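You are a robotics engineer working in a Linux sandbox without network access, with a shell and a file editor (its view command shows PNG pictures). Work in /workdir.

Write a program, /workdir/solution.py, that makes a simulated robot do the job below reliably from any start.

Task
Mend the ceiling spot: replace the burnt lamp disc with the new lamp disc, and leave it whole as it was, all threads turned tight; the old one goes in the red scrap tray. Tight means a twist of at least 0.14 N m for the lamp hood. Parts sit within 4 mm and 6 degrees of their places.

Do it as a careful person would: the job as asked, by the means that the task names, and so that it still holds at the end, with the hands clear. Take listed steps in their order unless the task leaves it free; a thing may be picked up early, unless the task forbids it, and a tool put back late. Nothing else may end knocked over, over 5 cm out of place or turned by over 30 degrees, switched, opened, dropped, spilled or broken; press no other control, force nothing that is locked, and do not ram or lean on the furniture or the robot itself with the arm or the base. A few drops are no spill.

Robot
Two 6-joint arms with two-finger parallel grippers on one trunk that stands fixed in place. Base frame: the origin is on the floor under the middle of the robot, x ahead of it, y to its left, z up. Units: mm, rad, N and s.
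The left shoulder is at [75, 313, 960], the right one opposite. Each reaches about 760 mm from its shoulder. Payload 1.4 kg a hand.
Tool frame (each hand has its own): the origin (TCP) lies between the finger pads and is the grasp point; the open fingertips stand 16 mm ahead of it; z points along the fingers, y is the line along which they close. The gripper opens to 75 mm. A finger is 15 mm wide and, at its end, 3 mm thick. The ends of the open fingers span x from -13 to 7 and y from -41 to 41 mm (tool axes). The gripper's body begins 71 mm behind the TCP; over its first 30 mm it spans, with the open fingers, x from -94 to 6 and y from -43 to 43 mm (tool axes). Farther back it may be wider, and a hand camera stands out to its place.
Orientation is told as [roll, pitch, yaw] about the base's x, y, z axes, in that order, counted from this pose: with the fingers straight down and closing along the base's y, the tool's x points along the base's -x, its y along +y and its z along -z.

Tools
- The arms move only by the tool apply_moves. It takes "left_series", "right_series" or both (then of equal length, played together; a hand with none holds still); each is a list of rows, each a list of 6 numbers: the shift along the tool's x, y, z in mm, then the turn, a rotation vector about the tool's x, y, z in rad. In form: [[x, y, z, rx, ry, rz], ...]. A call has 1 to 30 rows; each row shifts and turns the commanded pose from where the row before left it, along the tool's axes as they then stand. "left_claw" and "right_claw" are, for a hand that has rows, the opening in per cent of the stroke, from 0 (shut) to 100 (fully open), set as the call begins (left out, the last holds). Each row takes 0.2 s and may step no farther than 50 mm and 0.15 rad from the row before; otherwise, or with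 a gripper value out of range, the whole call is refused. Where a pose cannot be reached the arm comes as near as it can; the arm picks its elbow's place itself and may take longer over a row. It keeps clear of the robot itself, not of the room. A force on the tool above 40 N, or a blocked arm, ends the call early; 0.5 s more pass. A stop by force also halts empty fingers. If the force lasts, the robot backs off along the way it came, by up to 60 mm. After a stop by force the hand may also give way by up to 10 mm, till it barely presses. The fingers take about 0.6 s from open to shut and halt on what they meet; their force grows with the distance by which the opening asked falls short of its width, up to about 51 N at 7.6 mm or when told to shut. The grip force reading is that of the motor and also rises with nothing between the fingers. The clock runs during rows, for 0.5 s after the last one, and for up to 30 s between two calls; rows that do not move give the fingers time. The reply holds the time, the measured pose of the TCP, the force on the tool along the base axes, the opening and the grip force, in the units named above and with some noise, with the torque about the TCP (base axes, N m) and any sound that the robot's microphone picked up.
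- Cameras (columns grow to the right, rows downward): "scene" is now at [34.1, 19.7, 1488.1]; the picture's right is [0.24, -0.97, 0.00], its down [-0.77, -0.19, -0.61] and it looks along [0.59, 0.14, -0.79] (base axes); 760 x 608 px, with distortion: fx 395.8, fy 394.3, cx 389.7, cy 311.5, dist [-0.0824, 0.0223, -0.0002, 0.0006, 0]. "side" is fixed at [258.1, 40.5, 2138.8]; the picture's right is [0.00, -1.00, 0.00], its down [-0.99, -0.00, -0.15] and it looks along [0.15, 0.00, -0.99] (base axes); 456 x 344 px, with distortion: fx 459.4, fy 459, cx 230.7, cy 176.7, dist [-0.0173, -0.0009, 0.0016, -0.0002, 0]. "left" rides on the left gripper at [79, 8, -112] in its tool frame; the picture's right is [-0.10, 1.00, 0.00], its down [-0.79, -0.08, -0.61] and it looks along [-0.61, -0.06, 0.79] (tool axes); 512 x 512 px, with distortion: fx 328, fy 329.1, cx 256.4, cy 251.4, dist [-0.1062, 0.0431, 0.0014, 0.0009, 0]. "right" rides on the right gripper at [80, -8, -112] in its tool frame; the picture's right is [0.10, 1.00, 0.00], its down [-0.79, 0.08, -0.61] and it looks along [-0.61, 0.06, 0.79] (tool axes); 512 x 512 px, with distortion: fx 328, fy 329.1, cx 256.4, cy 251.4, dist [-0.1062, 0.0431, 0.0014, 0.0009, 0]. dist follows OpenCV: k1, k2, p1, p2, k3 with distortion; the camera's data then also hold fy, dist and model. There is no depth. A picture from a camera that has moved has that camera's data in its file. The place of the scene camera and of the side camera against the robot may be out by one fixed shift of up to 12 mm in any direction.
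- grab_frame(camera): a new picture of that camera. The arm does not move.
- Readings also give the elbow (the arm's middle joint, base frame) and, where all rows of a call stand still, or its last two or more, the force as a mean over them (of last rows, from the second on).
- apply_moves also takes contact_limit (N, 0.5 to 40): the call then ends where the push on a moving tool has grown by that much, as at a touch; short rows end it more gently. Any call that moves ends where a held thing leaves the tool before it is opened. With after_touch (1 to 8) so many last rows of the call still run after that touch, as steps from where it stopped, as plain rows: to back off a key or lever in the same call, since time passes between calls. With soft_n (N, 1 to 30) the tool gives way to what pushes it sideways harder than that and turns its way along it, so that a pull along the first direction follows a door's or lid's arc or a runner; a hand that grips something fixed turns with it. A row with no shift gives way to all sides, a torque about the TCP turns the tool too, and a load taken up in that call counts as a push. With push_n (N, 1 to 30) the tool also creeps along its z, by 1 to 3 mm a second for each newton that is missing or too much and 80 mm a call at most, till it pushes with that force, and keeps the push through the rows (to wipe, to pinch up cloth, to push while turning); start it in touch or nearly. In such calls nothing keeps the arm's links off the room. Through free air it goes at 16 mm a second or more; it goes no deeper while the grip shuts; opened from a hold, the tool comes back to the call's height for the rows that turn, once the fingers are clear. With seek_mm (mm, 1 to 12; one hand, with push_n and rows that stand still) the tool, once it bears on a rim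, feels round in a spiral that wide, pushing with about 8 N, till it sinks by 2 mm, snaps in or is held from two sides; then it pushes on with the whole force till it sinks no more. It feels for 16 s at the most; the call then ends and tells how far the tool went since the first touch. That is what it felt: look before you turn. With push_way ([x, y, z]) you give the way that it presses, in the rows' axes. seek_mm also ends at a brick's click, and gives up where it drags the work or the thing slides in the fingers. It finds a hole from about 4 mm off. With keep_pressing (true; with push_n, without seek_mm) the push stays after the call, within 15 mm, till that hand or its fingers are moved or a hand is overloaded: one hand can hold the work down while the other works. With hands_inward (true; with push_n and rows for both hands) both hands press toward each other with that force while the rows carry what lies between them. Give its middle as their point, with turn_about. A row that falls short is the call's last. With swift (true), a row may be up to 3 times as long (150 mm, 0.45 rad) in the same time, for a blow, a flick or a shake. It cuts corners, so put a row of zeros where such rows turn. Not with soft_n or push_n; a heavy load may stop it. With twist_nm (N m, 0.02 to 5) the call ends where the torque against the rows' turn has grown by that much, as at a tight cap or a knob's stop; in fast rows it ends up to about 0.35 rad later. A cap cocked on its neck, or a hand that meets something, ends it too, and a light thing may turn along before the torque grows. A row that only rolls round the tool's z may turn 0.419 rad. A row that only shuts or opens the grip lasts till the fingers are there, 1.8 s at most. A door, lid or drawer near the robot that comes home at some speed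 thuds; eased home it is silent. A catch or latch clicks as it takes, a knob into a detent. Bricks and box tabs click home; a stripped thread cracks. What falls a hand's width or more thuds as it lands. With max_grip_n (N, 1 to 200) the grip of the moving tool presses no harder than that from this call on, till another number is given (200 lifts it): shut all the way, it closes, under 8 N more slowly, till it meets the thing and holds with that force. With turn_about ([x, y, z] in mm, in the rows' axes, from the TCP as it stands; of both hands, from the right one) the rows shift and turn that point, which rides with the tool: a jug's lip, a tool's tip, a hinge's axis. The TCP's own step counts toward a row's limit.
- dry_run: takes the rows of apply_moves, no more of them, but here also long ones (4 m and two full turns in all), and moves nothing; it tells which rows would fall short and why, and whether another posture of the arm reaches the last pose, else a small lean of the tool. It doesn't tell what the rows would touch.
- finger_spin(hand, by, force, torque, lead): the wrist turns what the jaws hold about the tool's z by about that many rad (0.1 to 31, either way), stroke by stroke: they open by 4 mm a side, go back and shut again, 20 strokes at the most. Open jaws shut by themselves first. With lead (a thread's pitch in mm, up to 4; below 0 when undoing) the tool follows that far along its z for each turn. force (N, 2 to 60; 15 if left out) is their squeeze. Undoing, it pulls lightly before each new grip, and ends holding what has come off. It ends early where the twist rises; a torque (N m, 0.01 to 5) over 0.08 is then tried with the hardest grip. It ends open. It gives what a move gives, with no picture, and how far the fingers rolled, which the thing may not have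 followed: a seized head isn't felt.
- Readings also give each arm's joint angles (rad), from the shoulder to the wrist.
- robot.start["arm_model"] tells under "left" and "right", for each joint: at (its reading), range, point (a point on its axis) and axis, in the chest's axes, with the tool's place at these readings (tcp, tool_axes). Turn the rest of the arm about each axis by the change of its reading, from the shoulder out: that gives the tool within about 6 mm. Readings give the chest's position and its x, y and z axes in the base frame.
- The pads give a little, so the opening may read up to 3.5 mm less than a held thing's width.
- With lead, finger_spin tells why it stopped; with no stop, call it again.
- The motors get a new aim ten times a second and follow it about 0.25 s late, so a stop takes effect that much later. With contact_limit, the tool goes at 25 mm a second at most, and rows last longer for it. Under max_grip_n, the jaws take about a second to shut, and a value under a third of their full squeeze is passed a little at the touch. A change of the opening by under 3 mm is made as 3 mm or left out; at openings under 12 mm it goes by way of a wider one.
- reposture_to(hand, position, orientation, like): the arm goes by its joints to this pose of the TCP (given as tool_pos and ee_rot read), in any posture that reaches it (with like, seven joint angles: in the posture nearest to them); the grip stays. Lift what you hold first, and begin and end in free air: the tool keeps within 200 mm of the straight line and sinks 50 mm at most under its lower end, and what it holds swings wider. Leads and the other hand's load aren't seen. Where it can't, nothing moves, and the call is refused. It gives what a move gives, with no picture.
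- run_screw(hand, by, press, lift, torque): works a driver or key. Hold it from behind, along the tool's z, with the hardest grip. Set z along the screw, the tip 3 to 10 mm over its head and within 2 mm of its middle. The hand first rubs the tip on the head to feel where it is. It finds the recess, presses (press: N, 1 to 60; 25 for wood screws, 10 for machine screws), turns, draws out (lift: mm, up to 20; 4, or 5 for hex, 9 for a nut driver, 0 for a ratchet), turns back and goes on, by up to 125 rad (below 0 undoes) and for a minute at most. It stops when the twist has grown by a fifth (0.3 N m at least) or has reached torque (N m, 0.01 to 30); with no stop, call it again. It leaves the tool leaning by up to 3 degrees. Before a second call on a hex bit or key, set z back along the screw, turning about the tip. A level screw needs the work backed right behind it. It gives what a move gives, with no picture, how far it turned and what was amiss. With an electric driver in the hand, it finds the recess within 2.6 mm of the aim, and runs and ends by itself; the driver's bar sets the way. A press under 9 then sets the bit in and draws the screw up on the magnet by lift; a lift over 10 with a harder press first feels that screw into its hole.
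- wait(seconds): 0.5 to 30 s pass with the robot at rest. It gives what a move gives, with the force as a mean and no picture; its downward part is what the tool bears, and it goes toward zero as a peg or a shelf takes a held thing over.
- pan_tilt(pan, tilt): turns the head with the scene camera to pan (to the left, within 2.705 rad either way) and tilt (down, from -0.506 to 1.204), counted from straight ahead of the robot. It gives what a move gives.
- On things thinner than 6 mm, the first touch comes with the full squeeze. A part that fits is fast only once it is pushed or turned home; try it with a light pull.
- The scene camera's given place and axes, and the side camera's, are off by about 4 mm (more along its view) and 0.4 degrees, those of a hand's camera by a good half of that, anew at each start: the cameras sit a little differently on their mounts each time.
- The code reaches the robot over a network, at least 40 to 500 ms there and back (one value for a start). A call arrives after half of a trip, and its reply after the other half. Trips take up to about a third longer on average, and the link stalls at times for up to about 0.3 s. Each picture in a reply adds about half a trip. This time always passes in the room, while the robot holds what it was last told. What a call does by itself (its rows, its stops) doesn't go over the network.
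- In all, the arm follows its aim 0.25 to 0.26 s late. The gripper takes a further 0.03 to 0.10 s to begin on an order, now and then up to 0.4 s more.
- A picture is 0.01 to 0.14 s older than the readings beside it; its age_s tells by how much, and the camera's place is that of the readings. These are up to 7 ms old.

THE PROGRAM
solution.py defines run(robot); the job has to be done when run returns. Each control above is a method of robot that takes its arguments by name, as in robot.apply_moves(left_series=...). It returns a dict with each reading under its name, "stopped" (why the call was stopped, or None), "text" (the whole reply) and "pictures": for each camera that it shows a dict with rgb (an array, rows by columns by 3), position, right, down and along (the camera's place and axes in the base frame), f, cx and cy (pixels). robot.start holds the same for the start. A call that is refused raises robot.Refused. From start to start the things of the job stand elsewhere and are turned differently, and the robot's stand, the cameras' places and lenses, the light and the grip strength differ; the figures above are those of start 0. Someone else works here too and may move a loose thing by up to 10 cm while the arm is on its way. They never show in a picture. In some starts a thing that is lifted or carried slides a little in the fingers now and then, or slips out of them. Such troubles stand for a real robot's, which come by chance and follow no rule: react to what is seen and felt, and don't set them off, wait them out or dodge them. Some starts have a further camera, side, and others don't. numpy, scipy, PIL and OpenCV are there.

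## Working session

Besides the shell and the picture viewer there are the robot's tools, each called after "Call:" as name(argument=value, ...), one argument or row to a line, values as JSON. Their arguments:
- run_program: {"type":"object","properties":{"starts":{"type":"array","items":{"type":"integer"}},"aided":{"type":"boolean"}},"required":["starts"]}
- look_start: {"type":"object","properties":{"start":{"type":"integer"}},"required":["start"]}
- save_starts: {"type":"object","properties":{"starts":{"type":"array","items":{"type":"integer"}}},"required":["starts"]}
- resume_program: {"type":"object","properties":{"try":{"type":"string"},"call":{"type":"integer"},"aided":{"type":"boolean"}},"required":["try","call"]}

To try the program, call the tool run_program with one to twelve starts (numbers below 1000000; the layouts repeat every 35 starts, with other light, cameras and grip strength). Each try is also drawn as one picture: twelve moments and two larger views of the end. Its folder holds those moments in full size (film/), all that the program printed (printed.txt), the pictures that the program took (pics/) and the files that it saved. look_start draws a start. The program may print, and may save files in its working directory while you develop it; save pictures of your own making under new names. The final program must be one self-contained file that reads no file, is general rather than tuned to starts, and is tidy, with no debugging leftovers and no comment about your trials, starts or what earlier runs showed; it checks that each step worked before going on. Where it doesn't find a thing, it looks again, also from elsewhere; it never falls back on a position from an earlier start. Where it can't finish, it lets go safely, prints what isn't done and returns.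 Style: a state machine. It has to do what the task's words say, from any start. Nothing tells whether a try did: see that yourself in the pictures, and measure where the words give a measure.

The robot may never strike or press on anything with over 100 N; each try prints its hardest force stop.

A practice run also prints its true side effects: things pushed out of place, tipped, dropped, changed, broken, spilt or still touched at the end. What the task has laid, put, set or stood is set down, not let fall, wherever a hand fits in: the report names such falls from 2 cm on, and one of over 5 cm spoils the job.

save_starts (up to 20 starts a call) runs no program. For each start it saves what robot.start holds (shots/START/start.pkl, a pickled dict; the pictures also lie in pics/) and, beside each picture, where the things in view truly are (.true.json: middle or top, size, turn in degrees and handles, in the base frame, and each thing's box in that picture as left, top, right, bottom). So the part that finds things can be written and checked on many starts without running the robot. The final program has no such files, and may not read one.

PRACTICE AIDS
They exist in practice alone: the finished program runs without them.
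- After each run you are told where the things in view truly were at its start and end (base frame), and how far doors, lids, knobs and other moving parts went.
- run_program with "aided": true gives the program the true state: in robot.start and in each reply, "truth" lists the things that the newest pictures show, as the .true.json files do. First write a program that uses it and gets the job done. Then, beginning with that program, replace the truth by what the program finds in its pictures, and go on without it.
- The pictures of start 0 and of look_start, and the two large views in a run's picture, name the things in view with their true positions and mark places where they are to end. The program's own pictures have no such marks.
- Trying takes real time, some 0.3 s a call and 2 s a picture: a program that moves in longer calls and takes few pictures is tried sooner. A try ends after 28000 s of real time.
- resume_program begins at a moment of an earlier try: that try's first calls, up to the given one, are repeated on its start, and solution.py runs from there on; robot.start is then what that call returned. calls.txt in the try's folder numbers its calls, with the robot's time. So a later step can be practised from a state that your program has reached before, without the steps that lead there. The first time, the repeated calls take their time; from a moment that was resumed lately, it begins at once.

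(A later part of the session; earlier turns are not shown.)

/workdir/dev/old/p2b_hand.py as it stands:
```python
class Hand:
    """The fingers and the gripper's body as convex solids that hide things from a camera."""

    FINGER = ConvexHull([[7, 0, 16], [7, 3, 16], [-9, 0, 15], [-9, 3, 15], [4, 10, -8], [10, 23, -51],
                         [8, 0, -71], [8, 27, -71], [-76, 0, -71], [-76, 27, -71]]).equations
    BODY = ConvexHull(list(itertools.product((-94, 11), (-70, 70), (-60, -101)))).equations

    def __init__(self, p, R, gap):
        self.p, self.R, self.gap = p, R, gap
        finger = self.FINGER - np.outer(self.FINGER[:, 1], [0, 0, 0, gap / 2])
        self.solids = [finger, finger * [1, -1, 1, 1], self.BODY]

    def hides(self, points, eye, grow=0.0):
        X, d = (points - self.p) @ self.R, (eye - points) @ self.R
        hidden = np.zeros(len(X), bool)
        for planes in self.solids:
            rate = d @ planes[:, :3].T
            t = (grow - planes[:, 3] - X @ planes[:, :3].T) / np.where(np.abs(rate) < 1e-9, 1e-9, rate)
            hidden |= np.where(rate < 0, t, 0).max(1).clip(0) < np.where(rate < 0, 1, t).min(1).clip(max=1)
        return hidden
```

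```bash
cd /workdir/dev; cat p2b_hand.py p2c_parts.py p3_arm.py
```

```text
class Blocks:
    """Convex solids, given by their faces in a frame, that hide things from a camera."""

    def __init__(self, solids, p=np.zeros(3), R=np.eye(3)):
        self.solids, self.p, self.R = solids, p, R

    def hides(self, points, eye, grow=0.0):
        X, d = (points - self.p) @ self.R, (eye - points) @ self.R
        hidden = np.zeros(len(X), bool)
        for faces in self.solids:
            rate = d @ faces[:, :3].T
            t = (grow - faces[:, 3] - X @ faces[:, :3].T) / np.where(np.abs(rate) < 1e-9, 1e-9, rate)
            hidden |= np.where(rate < 0, t, 0).max(1).clip(0) < np.where(rate < 0, 1, t).min(1).clip(max=1)
        return hidden


# ---------------------------------------------------------------- the robot's own shape

OPEN = 75.0
CAMERA = np.array([79.0, 0.0, -112.0])
PLATE_CORNER = np.array([174.0, 412.0, 852.0])
PLATE = Blocks([ConvexHull(list(itertools.product((-200, 162), (-400, 400), (846, 850)))).equations])
PALM = ConvexHull(list(itertools.product((-94, 11), (-70, 70), (-60, -101)))).equations
FINGER = ConvexHull([[7, 0, 16], [7, 3, 16], [-9, 0, 15], [-9, 3, 15], [4, 10, -8], [10, 23, -51],
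                     [8, 0, -71], [8, 27, -71], [-76, 0, -71], [-76, 27, -71]]).equations


def hand_blocks(p, R, gap):
    finger = FINGER - np.outer(FINGER[:, 1], [0, 0, 0, gap / 2])
    return Blocks([finger, finger * [1, -1, 1, 1], PALM], p, R)


def hand_balls(gap):
    """Balls (x, y, z, radius; tool frame) that cover the fingers, palm, camera and wrist."""
    half = [[-1, gap / 2 + 1, 9, 7], [-8, gap / 2 + 3, -14, 11], [-6, gap / 2 + 9, -42, 15],
            [-42, gap / 2 + 9, -52, 15], [-10, 45, -85, 20], [-75, 45, -85, 22]]
    middle = [[*CAMERA, 21], [40, 0, -125, 20], [-44, 0, -120, 45], [-44, 0, -166, 42], [-44, 0, -230, 42]]
    return np.vstack([half, np.array(half) * [1, -1, 1, 1], middle])


def grip_pose(point, yaw, lean):
    """The tool pose that brings the lowest part of the finger pads to a point."""
    R = attitude(yaw, lean)
    return point - R @ [np.interp(lean, (-0.6, 0, 0.6), (-6, -1, 4)), 0, 15.5], R


# ---------------------------------------------------------------- the lamp's parts

FLANGE = Shape([(45.15, 7.6, 1, "all"), (44.9, -0.2, 0, "near"), (29, 35.6, 0, "near")],
               solids=[(44.3, 0.5, 7), (28, 8, 38.5)])
NECK = Shape([(29, 39, 0, "all")], solids=[(24.5, 38, 50.8)])
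PIN = Shape([(25, 51.2, 0, "all"), (5.4, 57.3, 0, "far"), (5.7, 52.3, 0, "near")], solids=[(4.5, 51, 56.5)])
DISC = Shape([(23.3, 12, 0, "all"), (15.05, 18, 0, "all"), (23.1, -0.2, 0, "near")],
             [(23.3, 1, 11)], [(22.6, 0.5, 11.5), (14.5, 11.5, 17.5)])
OPTICS = Shape([(23.3, 44.7, -1, "far")] + [(23.3, h, 0, "near") for h in (44.7, 34.9, 24.3, 0)],
               [(23.3, 35, 44)], [(22.8, 0.5, 44.2)])
HOOD = Shape([(28.1, 73, 0, "all"), (20.8, 73.1, -1, "all"), (20.8, 69.5, 0, "far"), (29, -0.1, 0, "near")],
             [(29.1, 3, 70)], [(27.8, 0.5, 68.5)])
TRAY = Shape(solids=[(72, 0, 22)])
TRAY_SIZE, TRAY_FLOOR = np.array([120.0, 90.0]), 4.0
HOOD_TIGHT, HOOD_LOOSE, THREAD_TURNS = 40.5, 45.0, 3.0
TABLE_GUESS = 740.0


class Part:
    """A loose piece of the lamp.

    grip: where the fingertips take it, over its own foot.
    seat: where its foot belongs, over the base's foot.
    entries: the heights of its foot at which it has to slip over something on the way there.
    body: where it stands on the table, while that is known.
    """

    def __init__(self, name, shape, width, height, grip, seat, entries):
        self.name, self.shape, self.width, self.height = name, shape, width, height
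        self.grip, self.seat, self.entries = grip, seat, entries
        self.body = None


# ---------------------------------------------------------------- arm control

DEAD_BAND = np.array([6.0, 20.0, 16.0, 10.0, 11.0, 10.0]) / 1000
PLAY = np.array([3.2, 1.8, 0.7, 0.7, 2.0, 1.7]) / 1000
STIFFNESS = np.array([80.0, 80.0, 80.0, 10.0, 10.0, 10.0]) * 1000


class Trouble(Exception):
    """A step did not work out; the state machine decides what comes next."""


class Calibration:
    """Kalman filter for what lies between the motors' readings and the true hand and camera.

    State: joint offsets, joint flex under the hand's weight, the camera's shift and turn on
    its mount, and the foot of the upright thing that serves as the target.
    """

    def __init__(self, side):
        self.side = side
        self.x = np.zeros(21)
        self.x[9:11] = 0.008, 0.005
        sigma = [0.012] * 3 + [0.035] * 3 + [0, 0.001, 0.002, 0.008, 0.008, 0] + [2.0] * 3 + [0.003] * 3 + [0] * 3
        self.P = np.diag(np.square(sigma))

    def weight_torque(self, q):
        points, axes, R = chain(self.side, q)
        return (np.cross(points[5] + 50 * R[:, 2] - points[:-1], -0.012 * UP) * axes).sum(1)

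    def joint_error(self, q):
        return self.x[:6] + self.x[6:12] * self.weight_torque(q)

    def set_target(self, foot, across, height):
        self.x[18:] = foot
        self.P[18:], self.P[:, 18:] = 0, 0
        self.P[18:, 18:] = np.diag(np.square([across, across, height]))

    def sensitivity(self, q, eye, point):
        """How a thing that the camera sees at point shifts and turns with the state."""
        points, axes, R = chain(self.side, q)
        joints = np.vstack([np.cross(axes, point - points[:-1]).T, axes.T])
        mount = np.block([[R, np.cross(R.T, point - eye).T], [np.zeros((3, 3)), R]])
        return np.hstack([joints, joints * self.weight_torque(q), mount, -np.eye(6, 3)])

    def update(self, H, residual, noise, gate=40.0):
        S = H @ self.P @ H.T + noise
        if residual @ np.linalg.solve(S, residual) > gate:
            return False
        gain = np.linalg.solve(S, H @ self.P).T
        self.x = self.x + gain @ residual
        self.P = self.P - gain @ S @ gain.T
        return True

    def observe(self, q, eye, body):
        residual = np.r_[self.x[18:] - body.foot, turn_onto(body.axis, UP)[:2]]
        noise = body.cov[:5, :5] + np.diag(np.square([0.5, 0.5, 0.5, 0.0015, 0.0015]))
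        return self.update(self.sensitivity(q, eye, body.foot)[:5], residual, noise)


class Hold:
    """A part in the fingers: its foot and axis in the tool's frame."""

    def __init__(self, part, body, p, R):
        self.part, self.foot, self.axis = part, R.T @ (body.foot - p), R.T @ body.axis

    def body(self, p, R):
        return Body(self.part.shape, p + R @ self.foot, R @ self.axis)

    def pose(self, foot, R):
        """The tool pose, turned about as R, that stands the part upright at foot."""
        R = rot(turn_onto(R @ self.axis, UP)) @ R
        return foot - R @ self.foot, R

    def balls(self):
        across = Body(self.part.shape, self.foot, self.axis).axes()[:2] * (self.part.width / 2 - 6)
        rim = [self.foot + 6 * self.axis + heading(a)[:2] @ across for a in np.arange(6) * np.pi / 3]
        return np.c_[rim, np.full(6, 7.0)]


class Arm:
    """One arm, driven joint by joint so that friction and play can be allowed for.

    Poses given to it and taken from it are true ones, by its calibration.
    """

    def __init__(self, robot, side):
        self.robot, self.side = robot, side
        self.cal, self.calibrated, self.hold = Calibration(side), False, None
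        self.band, self.shift = DEAD_BAND.copy(), np.zeros(3)
        self.way, self.slack, self.load = np.zeros(6), np.zeros(6), np.zeros(6)
        self.doubt = np.array([np.diag([(0.6 * b) ** 2, (0.2 * b) ** 2]) for b in DEAD_BAND])
        self.read(robot.start)
        self.aim = self.motors.copy()

    def read(self, reply):
        roll, pitch, yaw = reply[self.side + "_ee_rot"]
        self.read_R = rot(UP * yaw) @ rot(EY * pitch) @ rot(EX * roll) @ DOWN
        self.read_p = np.array(reply[self.side + "_tool_pos"], float)
        self.motors = inverse(self.side, self.read_p, self.read_R)
        self.gap = reply[self.side + "_finger_gap"]
        self.force = np.array(reply.get(self.side + "_mean force", reply[self.side + "_ft_force"]))
        self.torque = np.array(reply[self.side + "_ft_torque"])

    def joints(self):
        return self.motors + self.slack + self.cal.joint_error(self.motors)

    def pose(self):
        p, R = forward(self.side, self.joints())
        return p + self.shift, R

    def margin(self, p, R):
        """How far (rad) a pose stays inside the joints' usable range."""
        q = inverse(self.side, p - self.shift, R)
        return float(min((q - JOINT_LOW).min(), (JOINT_HIGH - q).min()))

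    def bearing(self, point):
        d = point - SHOULDER[self.side]
        return float(np.arctan2(d[1], d[0]))

    def held(self):
        return self.hold.body(*self.pose())

    def balls(self):
        return np.vstack([hand_balls(self.gap)] + ([self.hold.balls()] if self.hold else []))

    def look(self):
        view = View(self.robot.grab_frame(camera=self.side)["pictures"][self.side])
        p, R = self.pose()
        view.eye = p + R @ (self.read_R.T @ (view.eye - self.read_p) + self.cal.x[12:15])
        view.axes = view.axes @ (R @ rot(self.cal.x[15:18]) @ self.read_R.T).T
        view.blockers.append(hand_blocks(p, R, self.gap))
        return view

    def send(self, aims, **options):
        """Plays joint aims as rows. Gives the reason if the robot did not carry them out."""
        rows, (p, R) = [], forward(self.side, self.aim)
        for start, end in zip([self.aim] + aims, aims):
            goal_p, goal_R = forward(self.side, end)
            n = int(max(np.linalg.norm(goal_p - p) / 46, np.linalg.norm(rotvec(R.T @ goal_R)) / 0.14)) + 1
            for k in range(1, n + 1):
                next_p, next_R = forward(self.side, start + (end - start) * k / n)
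                rows.append(np.r_[R.T @ (next_p - p), rotvec(R.T @ next_R)].tolist())
                p, R = next_p, next_R
        self.aim = aims[-1]
        for part in np.array_split(rows, -(-len(rows) // 30)):
            reply = self.robot.apply_moves(**{self.side + "_series": part.tolist()}, **options)
            self.read(reply)
            if reply["stopped"] or "out of reach" in reply["text"]:
                self.aim, self.way, self.load = self.motors.copy(), np.zeros(6), np.zeros(6)
                self.doubt[:, 0, 0] += self.band**2
                return reply["stopped"] or "out of reach"
        return None

    def follow(self, poses, press=0.0, twist=0.0, free=True, fine=False, **options):
        """Leads the hand through poses, pressing down (N) and twisting about the vertical (N m)."""
        before, lag = self.motors, self.aim - self.motors - self.load
        motors, slack, way, run, aims = before, self.slack, self.way, np.zeros(6), []
        wrench = np.array([0, 0, -press, 0, 0, 1000 * twist])
        for p, R in poses:
            q = inverse(self.side, p - self.shift, R)
            if (q < JOINT_LOW - 0.09).any() or (q > JOINT_HIGH + 0.06).any():
                raise Trouble("a pose is out of the %s arm's reach" % self.side)
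            step = q - self.cal.joint_error(q) - motors - slack
            moving = np.abs(step) > (0.0005 if fine else 0.001) * np.array([1, 1, 1, 2, 2, 4])
            turned = moving & (np.sign(step) != way)
            way = np.where(moving, np.sign(step), way)
            run = np.where(turned, 0, run) + moving * np.abs(step)
            motors = np.where(moving, motors + slack + step + PLAY * way, motors)
            slack = np.where(moving, -PLAY * way, slack)
            lag = np.where(turned | (run > 0.02), way * self.band * (0.85 if fine else 1), lag)
            load = jacobian(self.side, q).T @ wrench / STIFFNESS
            aims.append(motors + lag + load)
        self.way, self.load = way, load
        stopped = self.send(aims + aims[-1:], **options)
        self.slack = np.where(run > 0.02, slack, np.clip(self.slack + before - self.motors, -PLAY, PLAY))
        if stopped:
            raise Trouble("the %s arm was stopped: %s" % (self.side, stopped))
        if free and not press and not twist:
            self.learn_friction(run > 0.015, np.abs(self.motors - before).max())

    def learn_friction(self, moved, distance):
        """Updates, for joints that ran, where the command truly lies and how far they trail it."""
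        self.doubt[:, 0, 0] += (0.004 * min(distance, 1.0)) ** 2 + 0.0005**2
        self.aim = self.aim.copy()
        for i in np.flatnonzero(moved):
            h, P = np.array([1.0, self.way[i]]), self.doubt[i]
            surprise = self.aim[i] - self.motors[i] - self.way[i] * self.band[i]
            gain = P @ h / (h @ P @ h + 0.003**2)
            self.aim[i] -= gain[0] * surprise
            self.band[i] = np.clip(self.band[i] + gain[1] * surprise, 0.4 * DEAD_BAND[i], 2 * DEAD_BAND[i])
            self.doubt[i] = P - np.outer(gain, h @ P)

    def route(self, waypoints, step, turn):
        poses, (p, R) = [], self.pose()
        for goal_p, goal_R in waypoints:
            w = rotvec(goal_R @ R.T)
            n = int(max(np.linalg.norm(goal_p - p) / step, np.linalg.norm(w) / turn)) + 1
            poses += [(p + (goal_p - p) * k / n, rot(w * k / n) @ R) for k in range(1, n + 1)]
            p, R = goal_p, goal_R
        return poses

    def move(self, *waypoints, step=28.0, turn=0.1, **options):
        self.follow(self.route(waypoints, step, turn), **options)

    def rise(self, height, step=12.0, **options):
        p, R = self.pose()
        self.move((p + height * UP, R), step=step, **options)

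    def steer(self, point, goal, within):
        """Brings a point of the tool's frame over a goal by the wrist alone, so that no big joint turns back."""
        for _ in range(4):
            q = self.joints()
            points, axes, R = chain(self.side, q)
            points += self.shift
            now = points[-1] + R @ point
            if span(now, goal) < within:
                break
            q[3:5] += np.linalg.solve(np.cross(axes[3:5], now - points[3:5]).T[:2], (goal - now)[:2])
            p, R = forward(self.side, q)
            self.follow([(p + self.shift, R)], fine=True)

    def claw(self, opening):
        before = self.motors
        stopped = self.send([self.aim], **{self.side + "_claw": min(100.0, 100 * opening / OPEN)})
        self.slack = np.clip(self.slack + before - self.motors, -PLAY, PLAY)
        if stopped:
            raise Trouble("the %s arm was stopped: %s" % (self.side, stopped))
```

```bash
cd /workdir/dev; cat p4_room.py p5_plan.py
```

```text
# ---------------------------------------------------------------- the table

def distance_inside(mask, step):
    return step * cv2.distanceTransform(np.pad(mask, 1).astype(np.uint8), cv2.DIST_L2, 5)[1:-1, 1:-1]


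def is_white(view, body, radius, height):
    """Whether a ring on the body is brighter and cooler than the table round it."""
    change = view.ring_tint(body, radius, height) - view.ring_tint(body, radius + 18, 0)
    return change[0] > 0.12 and -0.7 < change[2] < -0.06 and change[1] > -0.3


class Tray:
    """The red tray, found as the rectangle that covers most red and least of anything else."""

    STEP = 2.0

    def __init__(self, view, centre, reach):
        points = grid(centre + 11 * UP, reach + 80, reach + 80, self.STEP)
        seen, tint = view.shows(points), view.tint(points)
        lit = seen & (tint[..., 0] >= np.percentile(tint[seen][:, 0], 60))
        red = seen & (tint[..., 1] > np.median(tint[lit][:, 1]) + 0.2)
        red = cv2.morphologyEx(np.uint8(red), cv2.MORPH_CLOSE, np.ones((5, 5)))
        cv2.drawContours(red, cv2.findContours(red, cv2.RETR_EXTERNAL, cv2.CHAIN_APPROX_SIMPLE)[0], -1, 1, cv2.FILLED)
        votes = np.where(seen, 2.0 * red - 1, 0).astype(np.float32)
        cells, yaws = grid(np.zeros(3), 80, 80, self.STEP), np.arange(0, np.pi, np.pi / 24)
        covers = [self.inset(cells, yaw) > 0 for yaw in yaws]
        scores = np.array([cv2.filter2D(votes, -1, np.float32(c / c.sum()), borderType=cv2.BORDER_CONSTANT)
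                           for c in covers])
        best = np.unravel_index(scores.argmax(), scores.shape)
        near = np.linalg.norm(points - points[best[1:]], axis=-1) < 25
        k, i, j = np.nonzero((scores > scores[best] - 0.02) & near)
        self.yaw = np.angle(np.exp(2j * yaws[k]).sum()) / 2
        self.body = Body(TRAY, at_height(points[i, j].mean(0), centre[2]), quality=float(scores[best]))

    @staticmethod
    def inset(offset, yaw):
        """How far a point, given from the tray's middle, lies inside its rim."""
        return (TRAY_SIZE / 2 - np.abs(offset @ rot(UP * yaw))[..., :2]).min(-1)


class Room:
    """Where the table is bare and what stands up from it, from one picture of the scene camera."""

    STEP, SLOPE, TALLEST = 4.0, 2.2, 285.0

    def __init__(self, view, spot, known):
        self.table = spot[2]
        self.points = grid(np.array([500.0, 60.0, self.table]), 400, 600, self.STEP)
        view.blockers = [PLATE] + known
        seen, tint = view.shows(self.points), view.tint(self.points)
        away = np.linalg.norm(self.points - spot, axis=-1)
        tint = tint - np.median(tint[seen & (away < 110) & (self.points[..., 0] < spot[0] + 40)], 0)
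        light, red, warm = np.moveaxis(tint, -1, 0)
        wood = seen & (light > -0.8) & (light < 0.5) & (red > -0.09) & (red < 0.16) & (warm > -0.14) & (warm < 0.26)
        self.bare = distance_inside(cv2.medianBlur(np.uint8(wood), 3), self.STEP)
        tall = cv2.morphologyEx(np.uint8(seen & ~wood & (light > -0.6)), cv2.MORPH_OPEN, np.ones((3, 3)))
        tall = cv2.morphologyEx(tall, cv2.MORPH_CLOSE, np.ones((9, 9))) & (self.points[..., 0] > 215)
        self.depth = distance_inside(tall, self.STEP) - distance_inside(np.pad(1 - tall, 40, "edge"), self.STEP)[40:-40, 40:-40]

    def lookup(self, layer, points):
        cell = np.rint((points - self.points[0, 0])[..., :2] / self.STEP).astype(int)
        cell = cell.clip(0, np.array(layer.shape) - 1)
        return layer[cell[..., 0], cell[..., 1]]

    def clearance(self, balls, p, R, bodies):
        """The least distance of balls in the tool's frame from the robot, the bodies and all else."""
        X, radius = p + balls[:, :3] @ R.T, balls[:, 3]
        height = X[:, 2] - self.table
        steep = (height - self.SLOPE * self.lookup(self.depth, X)) / np.hypot(1, self.SLOPE)
        gaps = [np.maximum(steep, height - self.TALLEST), np.where(balls[:, 2] < -60, height, np.inf)]
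        mirrored = np.c_[X[:, 0], np.abs(X[:, 1]), X[:, 2]]
        gaps.append(np.linalg.norm((mirrored - PLATE_CORNER).clip(0), axis=1) + 6)
        gaps.append(np.linalg.norm(mirrored - np.c_[[SHOULDER["left"][:2]] * len(X), X[:, 2].clip(max=960)], axis=1) - 55)
        for body in bodies:
            Y = (X - body.foot) @ body.axes().T
            for r, low, high in body.shape.solids:
                out = np.c_[np.hypot(Y[:, 0], Y[:, 1]) - r, np.maximum(Y[:, 2] - high, low - Y[:, 2])]
                gaps.append(np.linalg.norm(out.clip(0), axis=1))
        return float((np.min(gaps, 0) - radius).min())


# ---------------------------------------------------------------- planning

LEANS = (0.26, 0.4, 0.1, 0.55, -0.05, 0.68, -0.2, 0.8, -0.35, -0.5)
TURNS = sorted(np.arange(-8, 9) * 0.2, key=abs)
HOVER = 22.0

Carry = namedtuple("Carry", "cost arm lean yaw_from yaw_to goal")
Sweep = namedtuple("Sweep", "cost arm lean yaw low high")


class Site:
    """Where a part is taken or left: its foot there, the headroom it needs, and what belongs to the place."""

    def __init__(self, kind, foot, rise, own=None, long_side=None, turns=TURNS):
        self.kind, self.foot, self.rise, self.own = kind, foot, rise, own
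        self.long_side, self.turns, self.stances = long_side, turns, {}


class Planner:
    """Chooses arms, hand attitudes, free places and paths that keep clear of everything."""

    def __init__(self, room, arms, bodies):
        self.room, self.arms, self.bodies = room, arms, bodies

    def others(self, *own):
        return [body for body in self.bodies if body not in own]

    def strain(self, arm, p, R, balls, bodies):
        """0 for a pose with room to spare, more near a limit, infinite beyond one."""
        spare = arm.margin(p, R)
        gap = self.room.clearance(balls, p, R, bodies) if spare > 0 else 0
        return max(0, 1 - spare / 0.15) ** 2 + 2 * max(0, 1 - gap / 25) ** 2 if gap > 3 else np.inf

    def stance(self, arm, part, site, lean):
        """The cost and yaw of the best way to hold a part at a site with this arm and lean."""
        if (arm, lean) not in site.stances:
            balls, bodies, best = hand_balls(OPEN), self.others(site.own), (np.inf, 0.0)
            for turn in site.turns:
                yaw = arm.bearing(site.foot) + turn
                cost = 0.4 * turn**2 + (0 if site.long_side is None else 0.5 * np.cos(yaw - site.long_side) ** 2)
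                p, R = grip_pose(site.foot + part.grip * UP, yaw, lean)
                for height in (site.rise, 0, site.rise / 2):
                    cost += self.strain(arm, p + height * UP, R, balls, bodies) / 2 if cost < best[0] else 0
                best = min(best, (cost, yaw))
            site.stances[arm, lean] = best
        return site.stances[arm, lean]

    def direct(self, part, start, goal, arms):
        best = Carry(np.inf, None, 0, 0, 0, goal)
        for arm, lean in itertools.product(arms, LEANS):
            cost = 4 * (lean - LEANS[0]) ** 2 + 0.5 * (not arm.calibrated)
            if cost < best.cost:
                first, yaw_from = self.stance(arm, part, start, lean)
                second, yaw_to = self.stance(arm, part, goal, lean) if cost + first < best.cost else (np.inf, 0)
                if cost + first + second < best.cost:
                    best = Carry(cost + first + second, arm, lean, yaw_from, yaw_to, goal)
        return best

    def free_sites(self, part, near):
        """Bare places on the table with their costs, the roomy and near ones first."""
        points, bare = self.room.points[::3, ::3], self.room.bare[::3, ::3] - part.width / 2
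        reach = np.min([np.linalg.norm((points - s)[..., :2], axis=-1) for s in SHOULDER.values()], 0)
        usable = (bare > 14) & (reach < 600)
        points = points[usable]
        costs = 3 * (1 - bare[usable] / 55).clip(0) ** 2 + np.linalg.norm((points - near)[:, :2], axis=1) / 400
        taken = []
        for k in costs.argsort():
            if all(span(points[k], other) > 30 for other in taken):
                taken.append(points[k])
                yield costs[k], Site("table", points[k], part.height - part.grip + HOVER, turns=(0, -0.5, 0.5, -1, 1))

    def carry(self, part, start, goal=None, arms=None):
        """The next carry toward goal: straight there, or to a free place if it has to change hands or grip."""
        arms = arms or self.arms
        best = self.direct(part, start, goal, arms) if goal else Carry(np.inf, None, 0, 0, 0, None)
        for cost, site in self.free_sites(part, (start.foot + (goal or start).foot) / 2):
            cost += 1.5 if goal else 0
            if cost >= best.cost:
                break
            leg = self.direct(part, start, site, arms)
            if goal and cost + leg.cost < best.cost:
                cost += self.direct(part, site, goal, self.arms).cost
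            if cost + leg.cost < best.cost:
                best = leg._replace(cost=cost + leg.cost)
        if best.arm is None:
            raise Trouble("no arm can carry the %s" % part.name)
        return best

    def sweep(self, part, site):
        """The arm, lean and range of yaw for turning a part about its axis."""
        best, balls, bodies = Sweep(np.inf, None, 0, 0, 0, 0), hand_balls(OPEN), self.others(site.own)
        for arm, lean in itertools.product(self.arms, LEANS):
            cost, yaw = self.stance(arm, part, site, lean)
            cost += 4 * (lean - LEANS[0]) ** 2 + 0.5 * (not arm.calibrated)
            if cost >= best.cost:
                continue
            ends = []
            for step in (-0.1, 0.1):
                end = yaw
                while abs(end + step - arm.bearing(site.foot)) < 1.35 and self.strain(
                        arm, *grip_pose(site.foot + part.grip * UP, end + step, lean), balls, bodies) < 1:
                    end += step
                ends.append(end)
            cost += 2.6 / max(ends[1] - ends[0], 1e-3) - 1
            if cost < best.cost and ends[1] - ends[0] > 0.7:
                best = Sweep(cost, arm, lean, yaw, *ends)
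        if best.arm is None:
            raise Trouble("no arm can turn the %s" % part.name)
        return best

    def vantage(self, arm, point, turn, lean, distances=(200, 240, 290, 350)):
        """A pose from which the hand's camera sees a point past the fingers, or None."""
        R = attitude(arm.bearing(point) + turn, lean)
        for distance, angle in itertools.product(distances, (0.4, 0.7)):
            p = point - R @ (CAMERA + distance * np.array([-np.sin(angle), 0, np.cos(angle)]))
            if p[2] > point[2] + 50 and self.strain(arm, p, R, hand_balls(OPEN), self.bodies) < 0.6:
                return p, R
        return None

    def path(self, arm, goal_p, goal_R):
        """Waypoints to a pose: the shortest way round or over what stands between."""
        (p, R), balls, best = arm.pose(), arm.balls(), (np.inf, None)
        half = rot(UP * (facing(goal_R) - facing(R)) / 2)
        middle_R = rot(rotvec(half.T @ goal_R @ (half @ R).T) / 2) @ half @ R
        ends = [(arm.margin(*pose), self.room.clearance(balls, *pose, self.bodies))
                for pose in ((p, R), (goal_p, goal_R))]
        least_spare, least_gap = np.minimum(np.min(ends, 0) - [0.02, 3], [0, 5])
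        top = max(p[2], goal_p[2])
        for height, pull in itertools.product(((p[2] + goal_p[2]) / 2, top, top + 40, top + 90, top + 140),
                                              (0, 50, 110, -50)):
            waypoints = [(at_height(q, height) - pull * unit(level(q - SHOULDER[arm.side])), turned)
                         for q, turned in ((p, R), ((p + goal_p) / 2, middle_R), (goal_p, goal_R))
                         if q[2] < height - 1 or turned is middle_R] + [(goal_p, goal_R)]
            poses = arm.route(waypoints, 20, 0.15)
            cost = np.linalg.norm(np.diff([p] + [q for q, _ in waypoints], axis=0), axis=1).sum() / 100
            for pose in poses:
                if cost < best[0]:
                    gap = self.room.clearance(balls, *pose, self.bodies)
                    blocked = gap < least_gap or arm.margin(*pose) < least_spare
                    cost += np.inf if blocked else 2 * max(0, 1 - gap / 30) ** 2
            if cost < best[0]:
                best = (cost, waypoints)
        if best[1] is None:
            raise Trouble("no clear path for the %s arm" % arm.side)
        return best[1]
```

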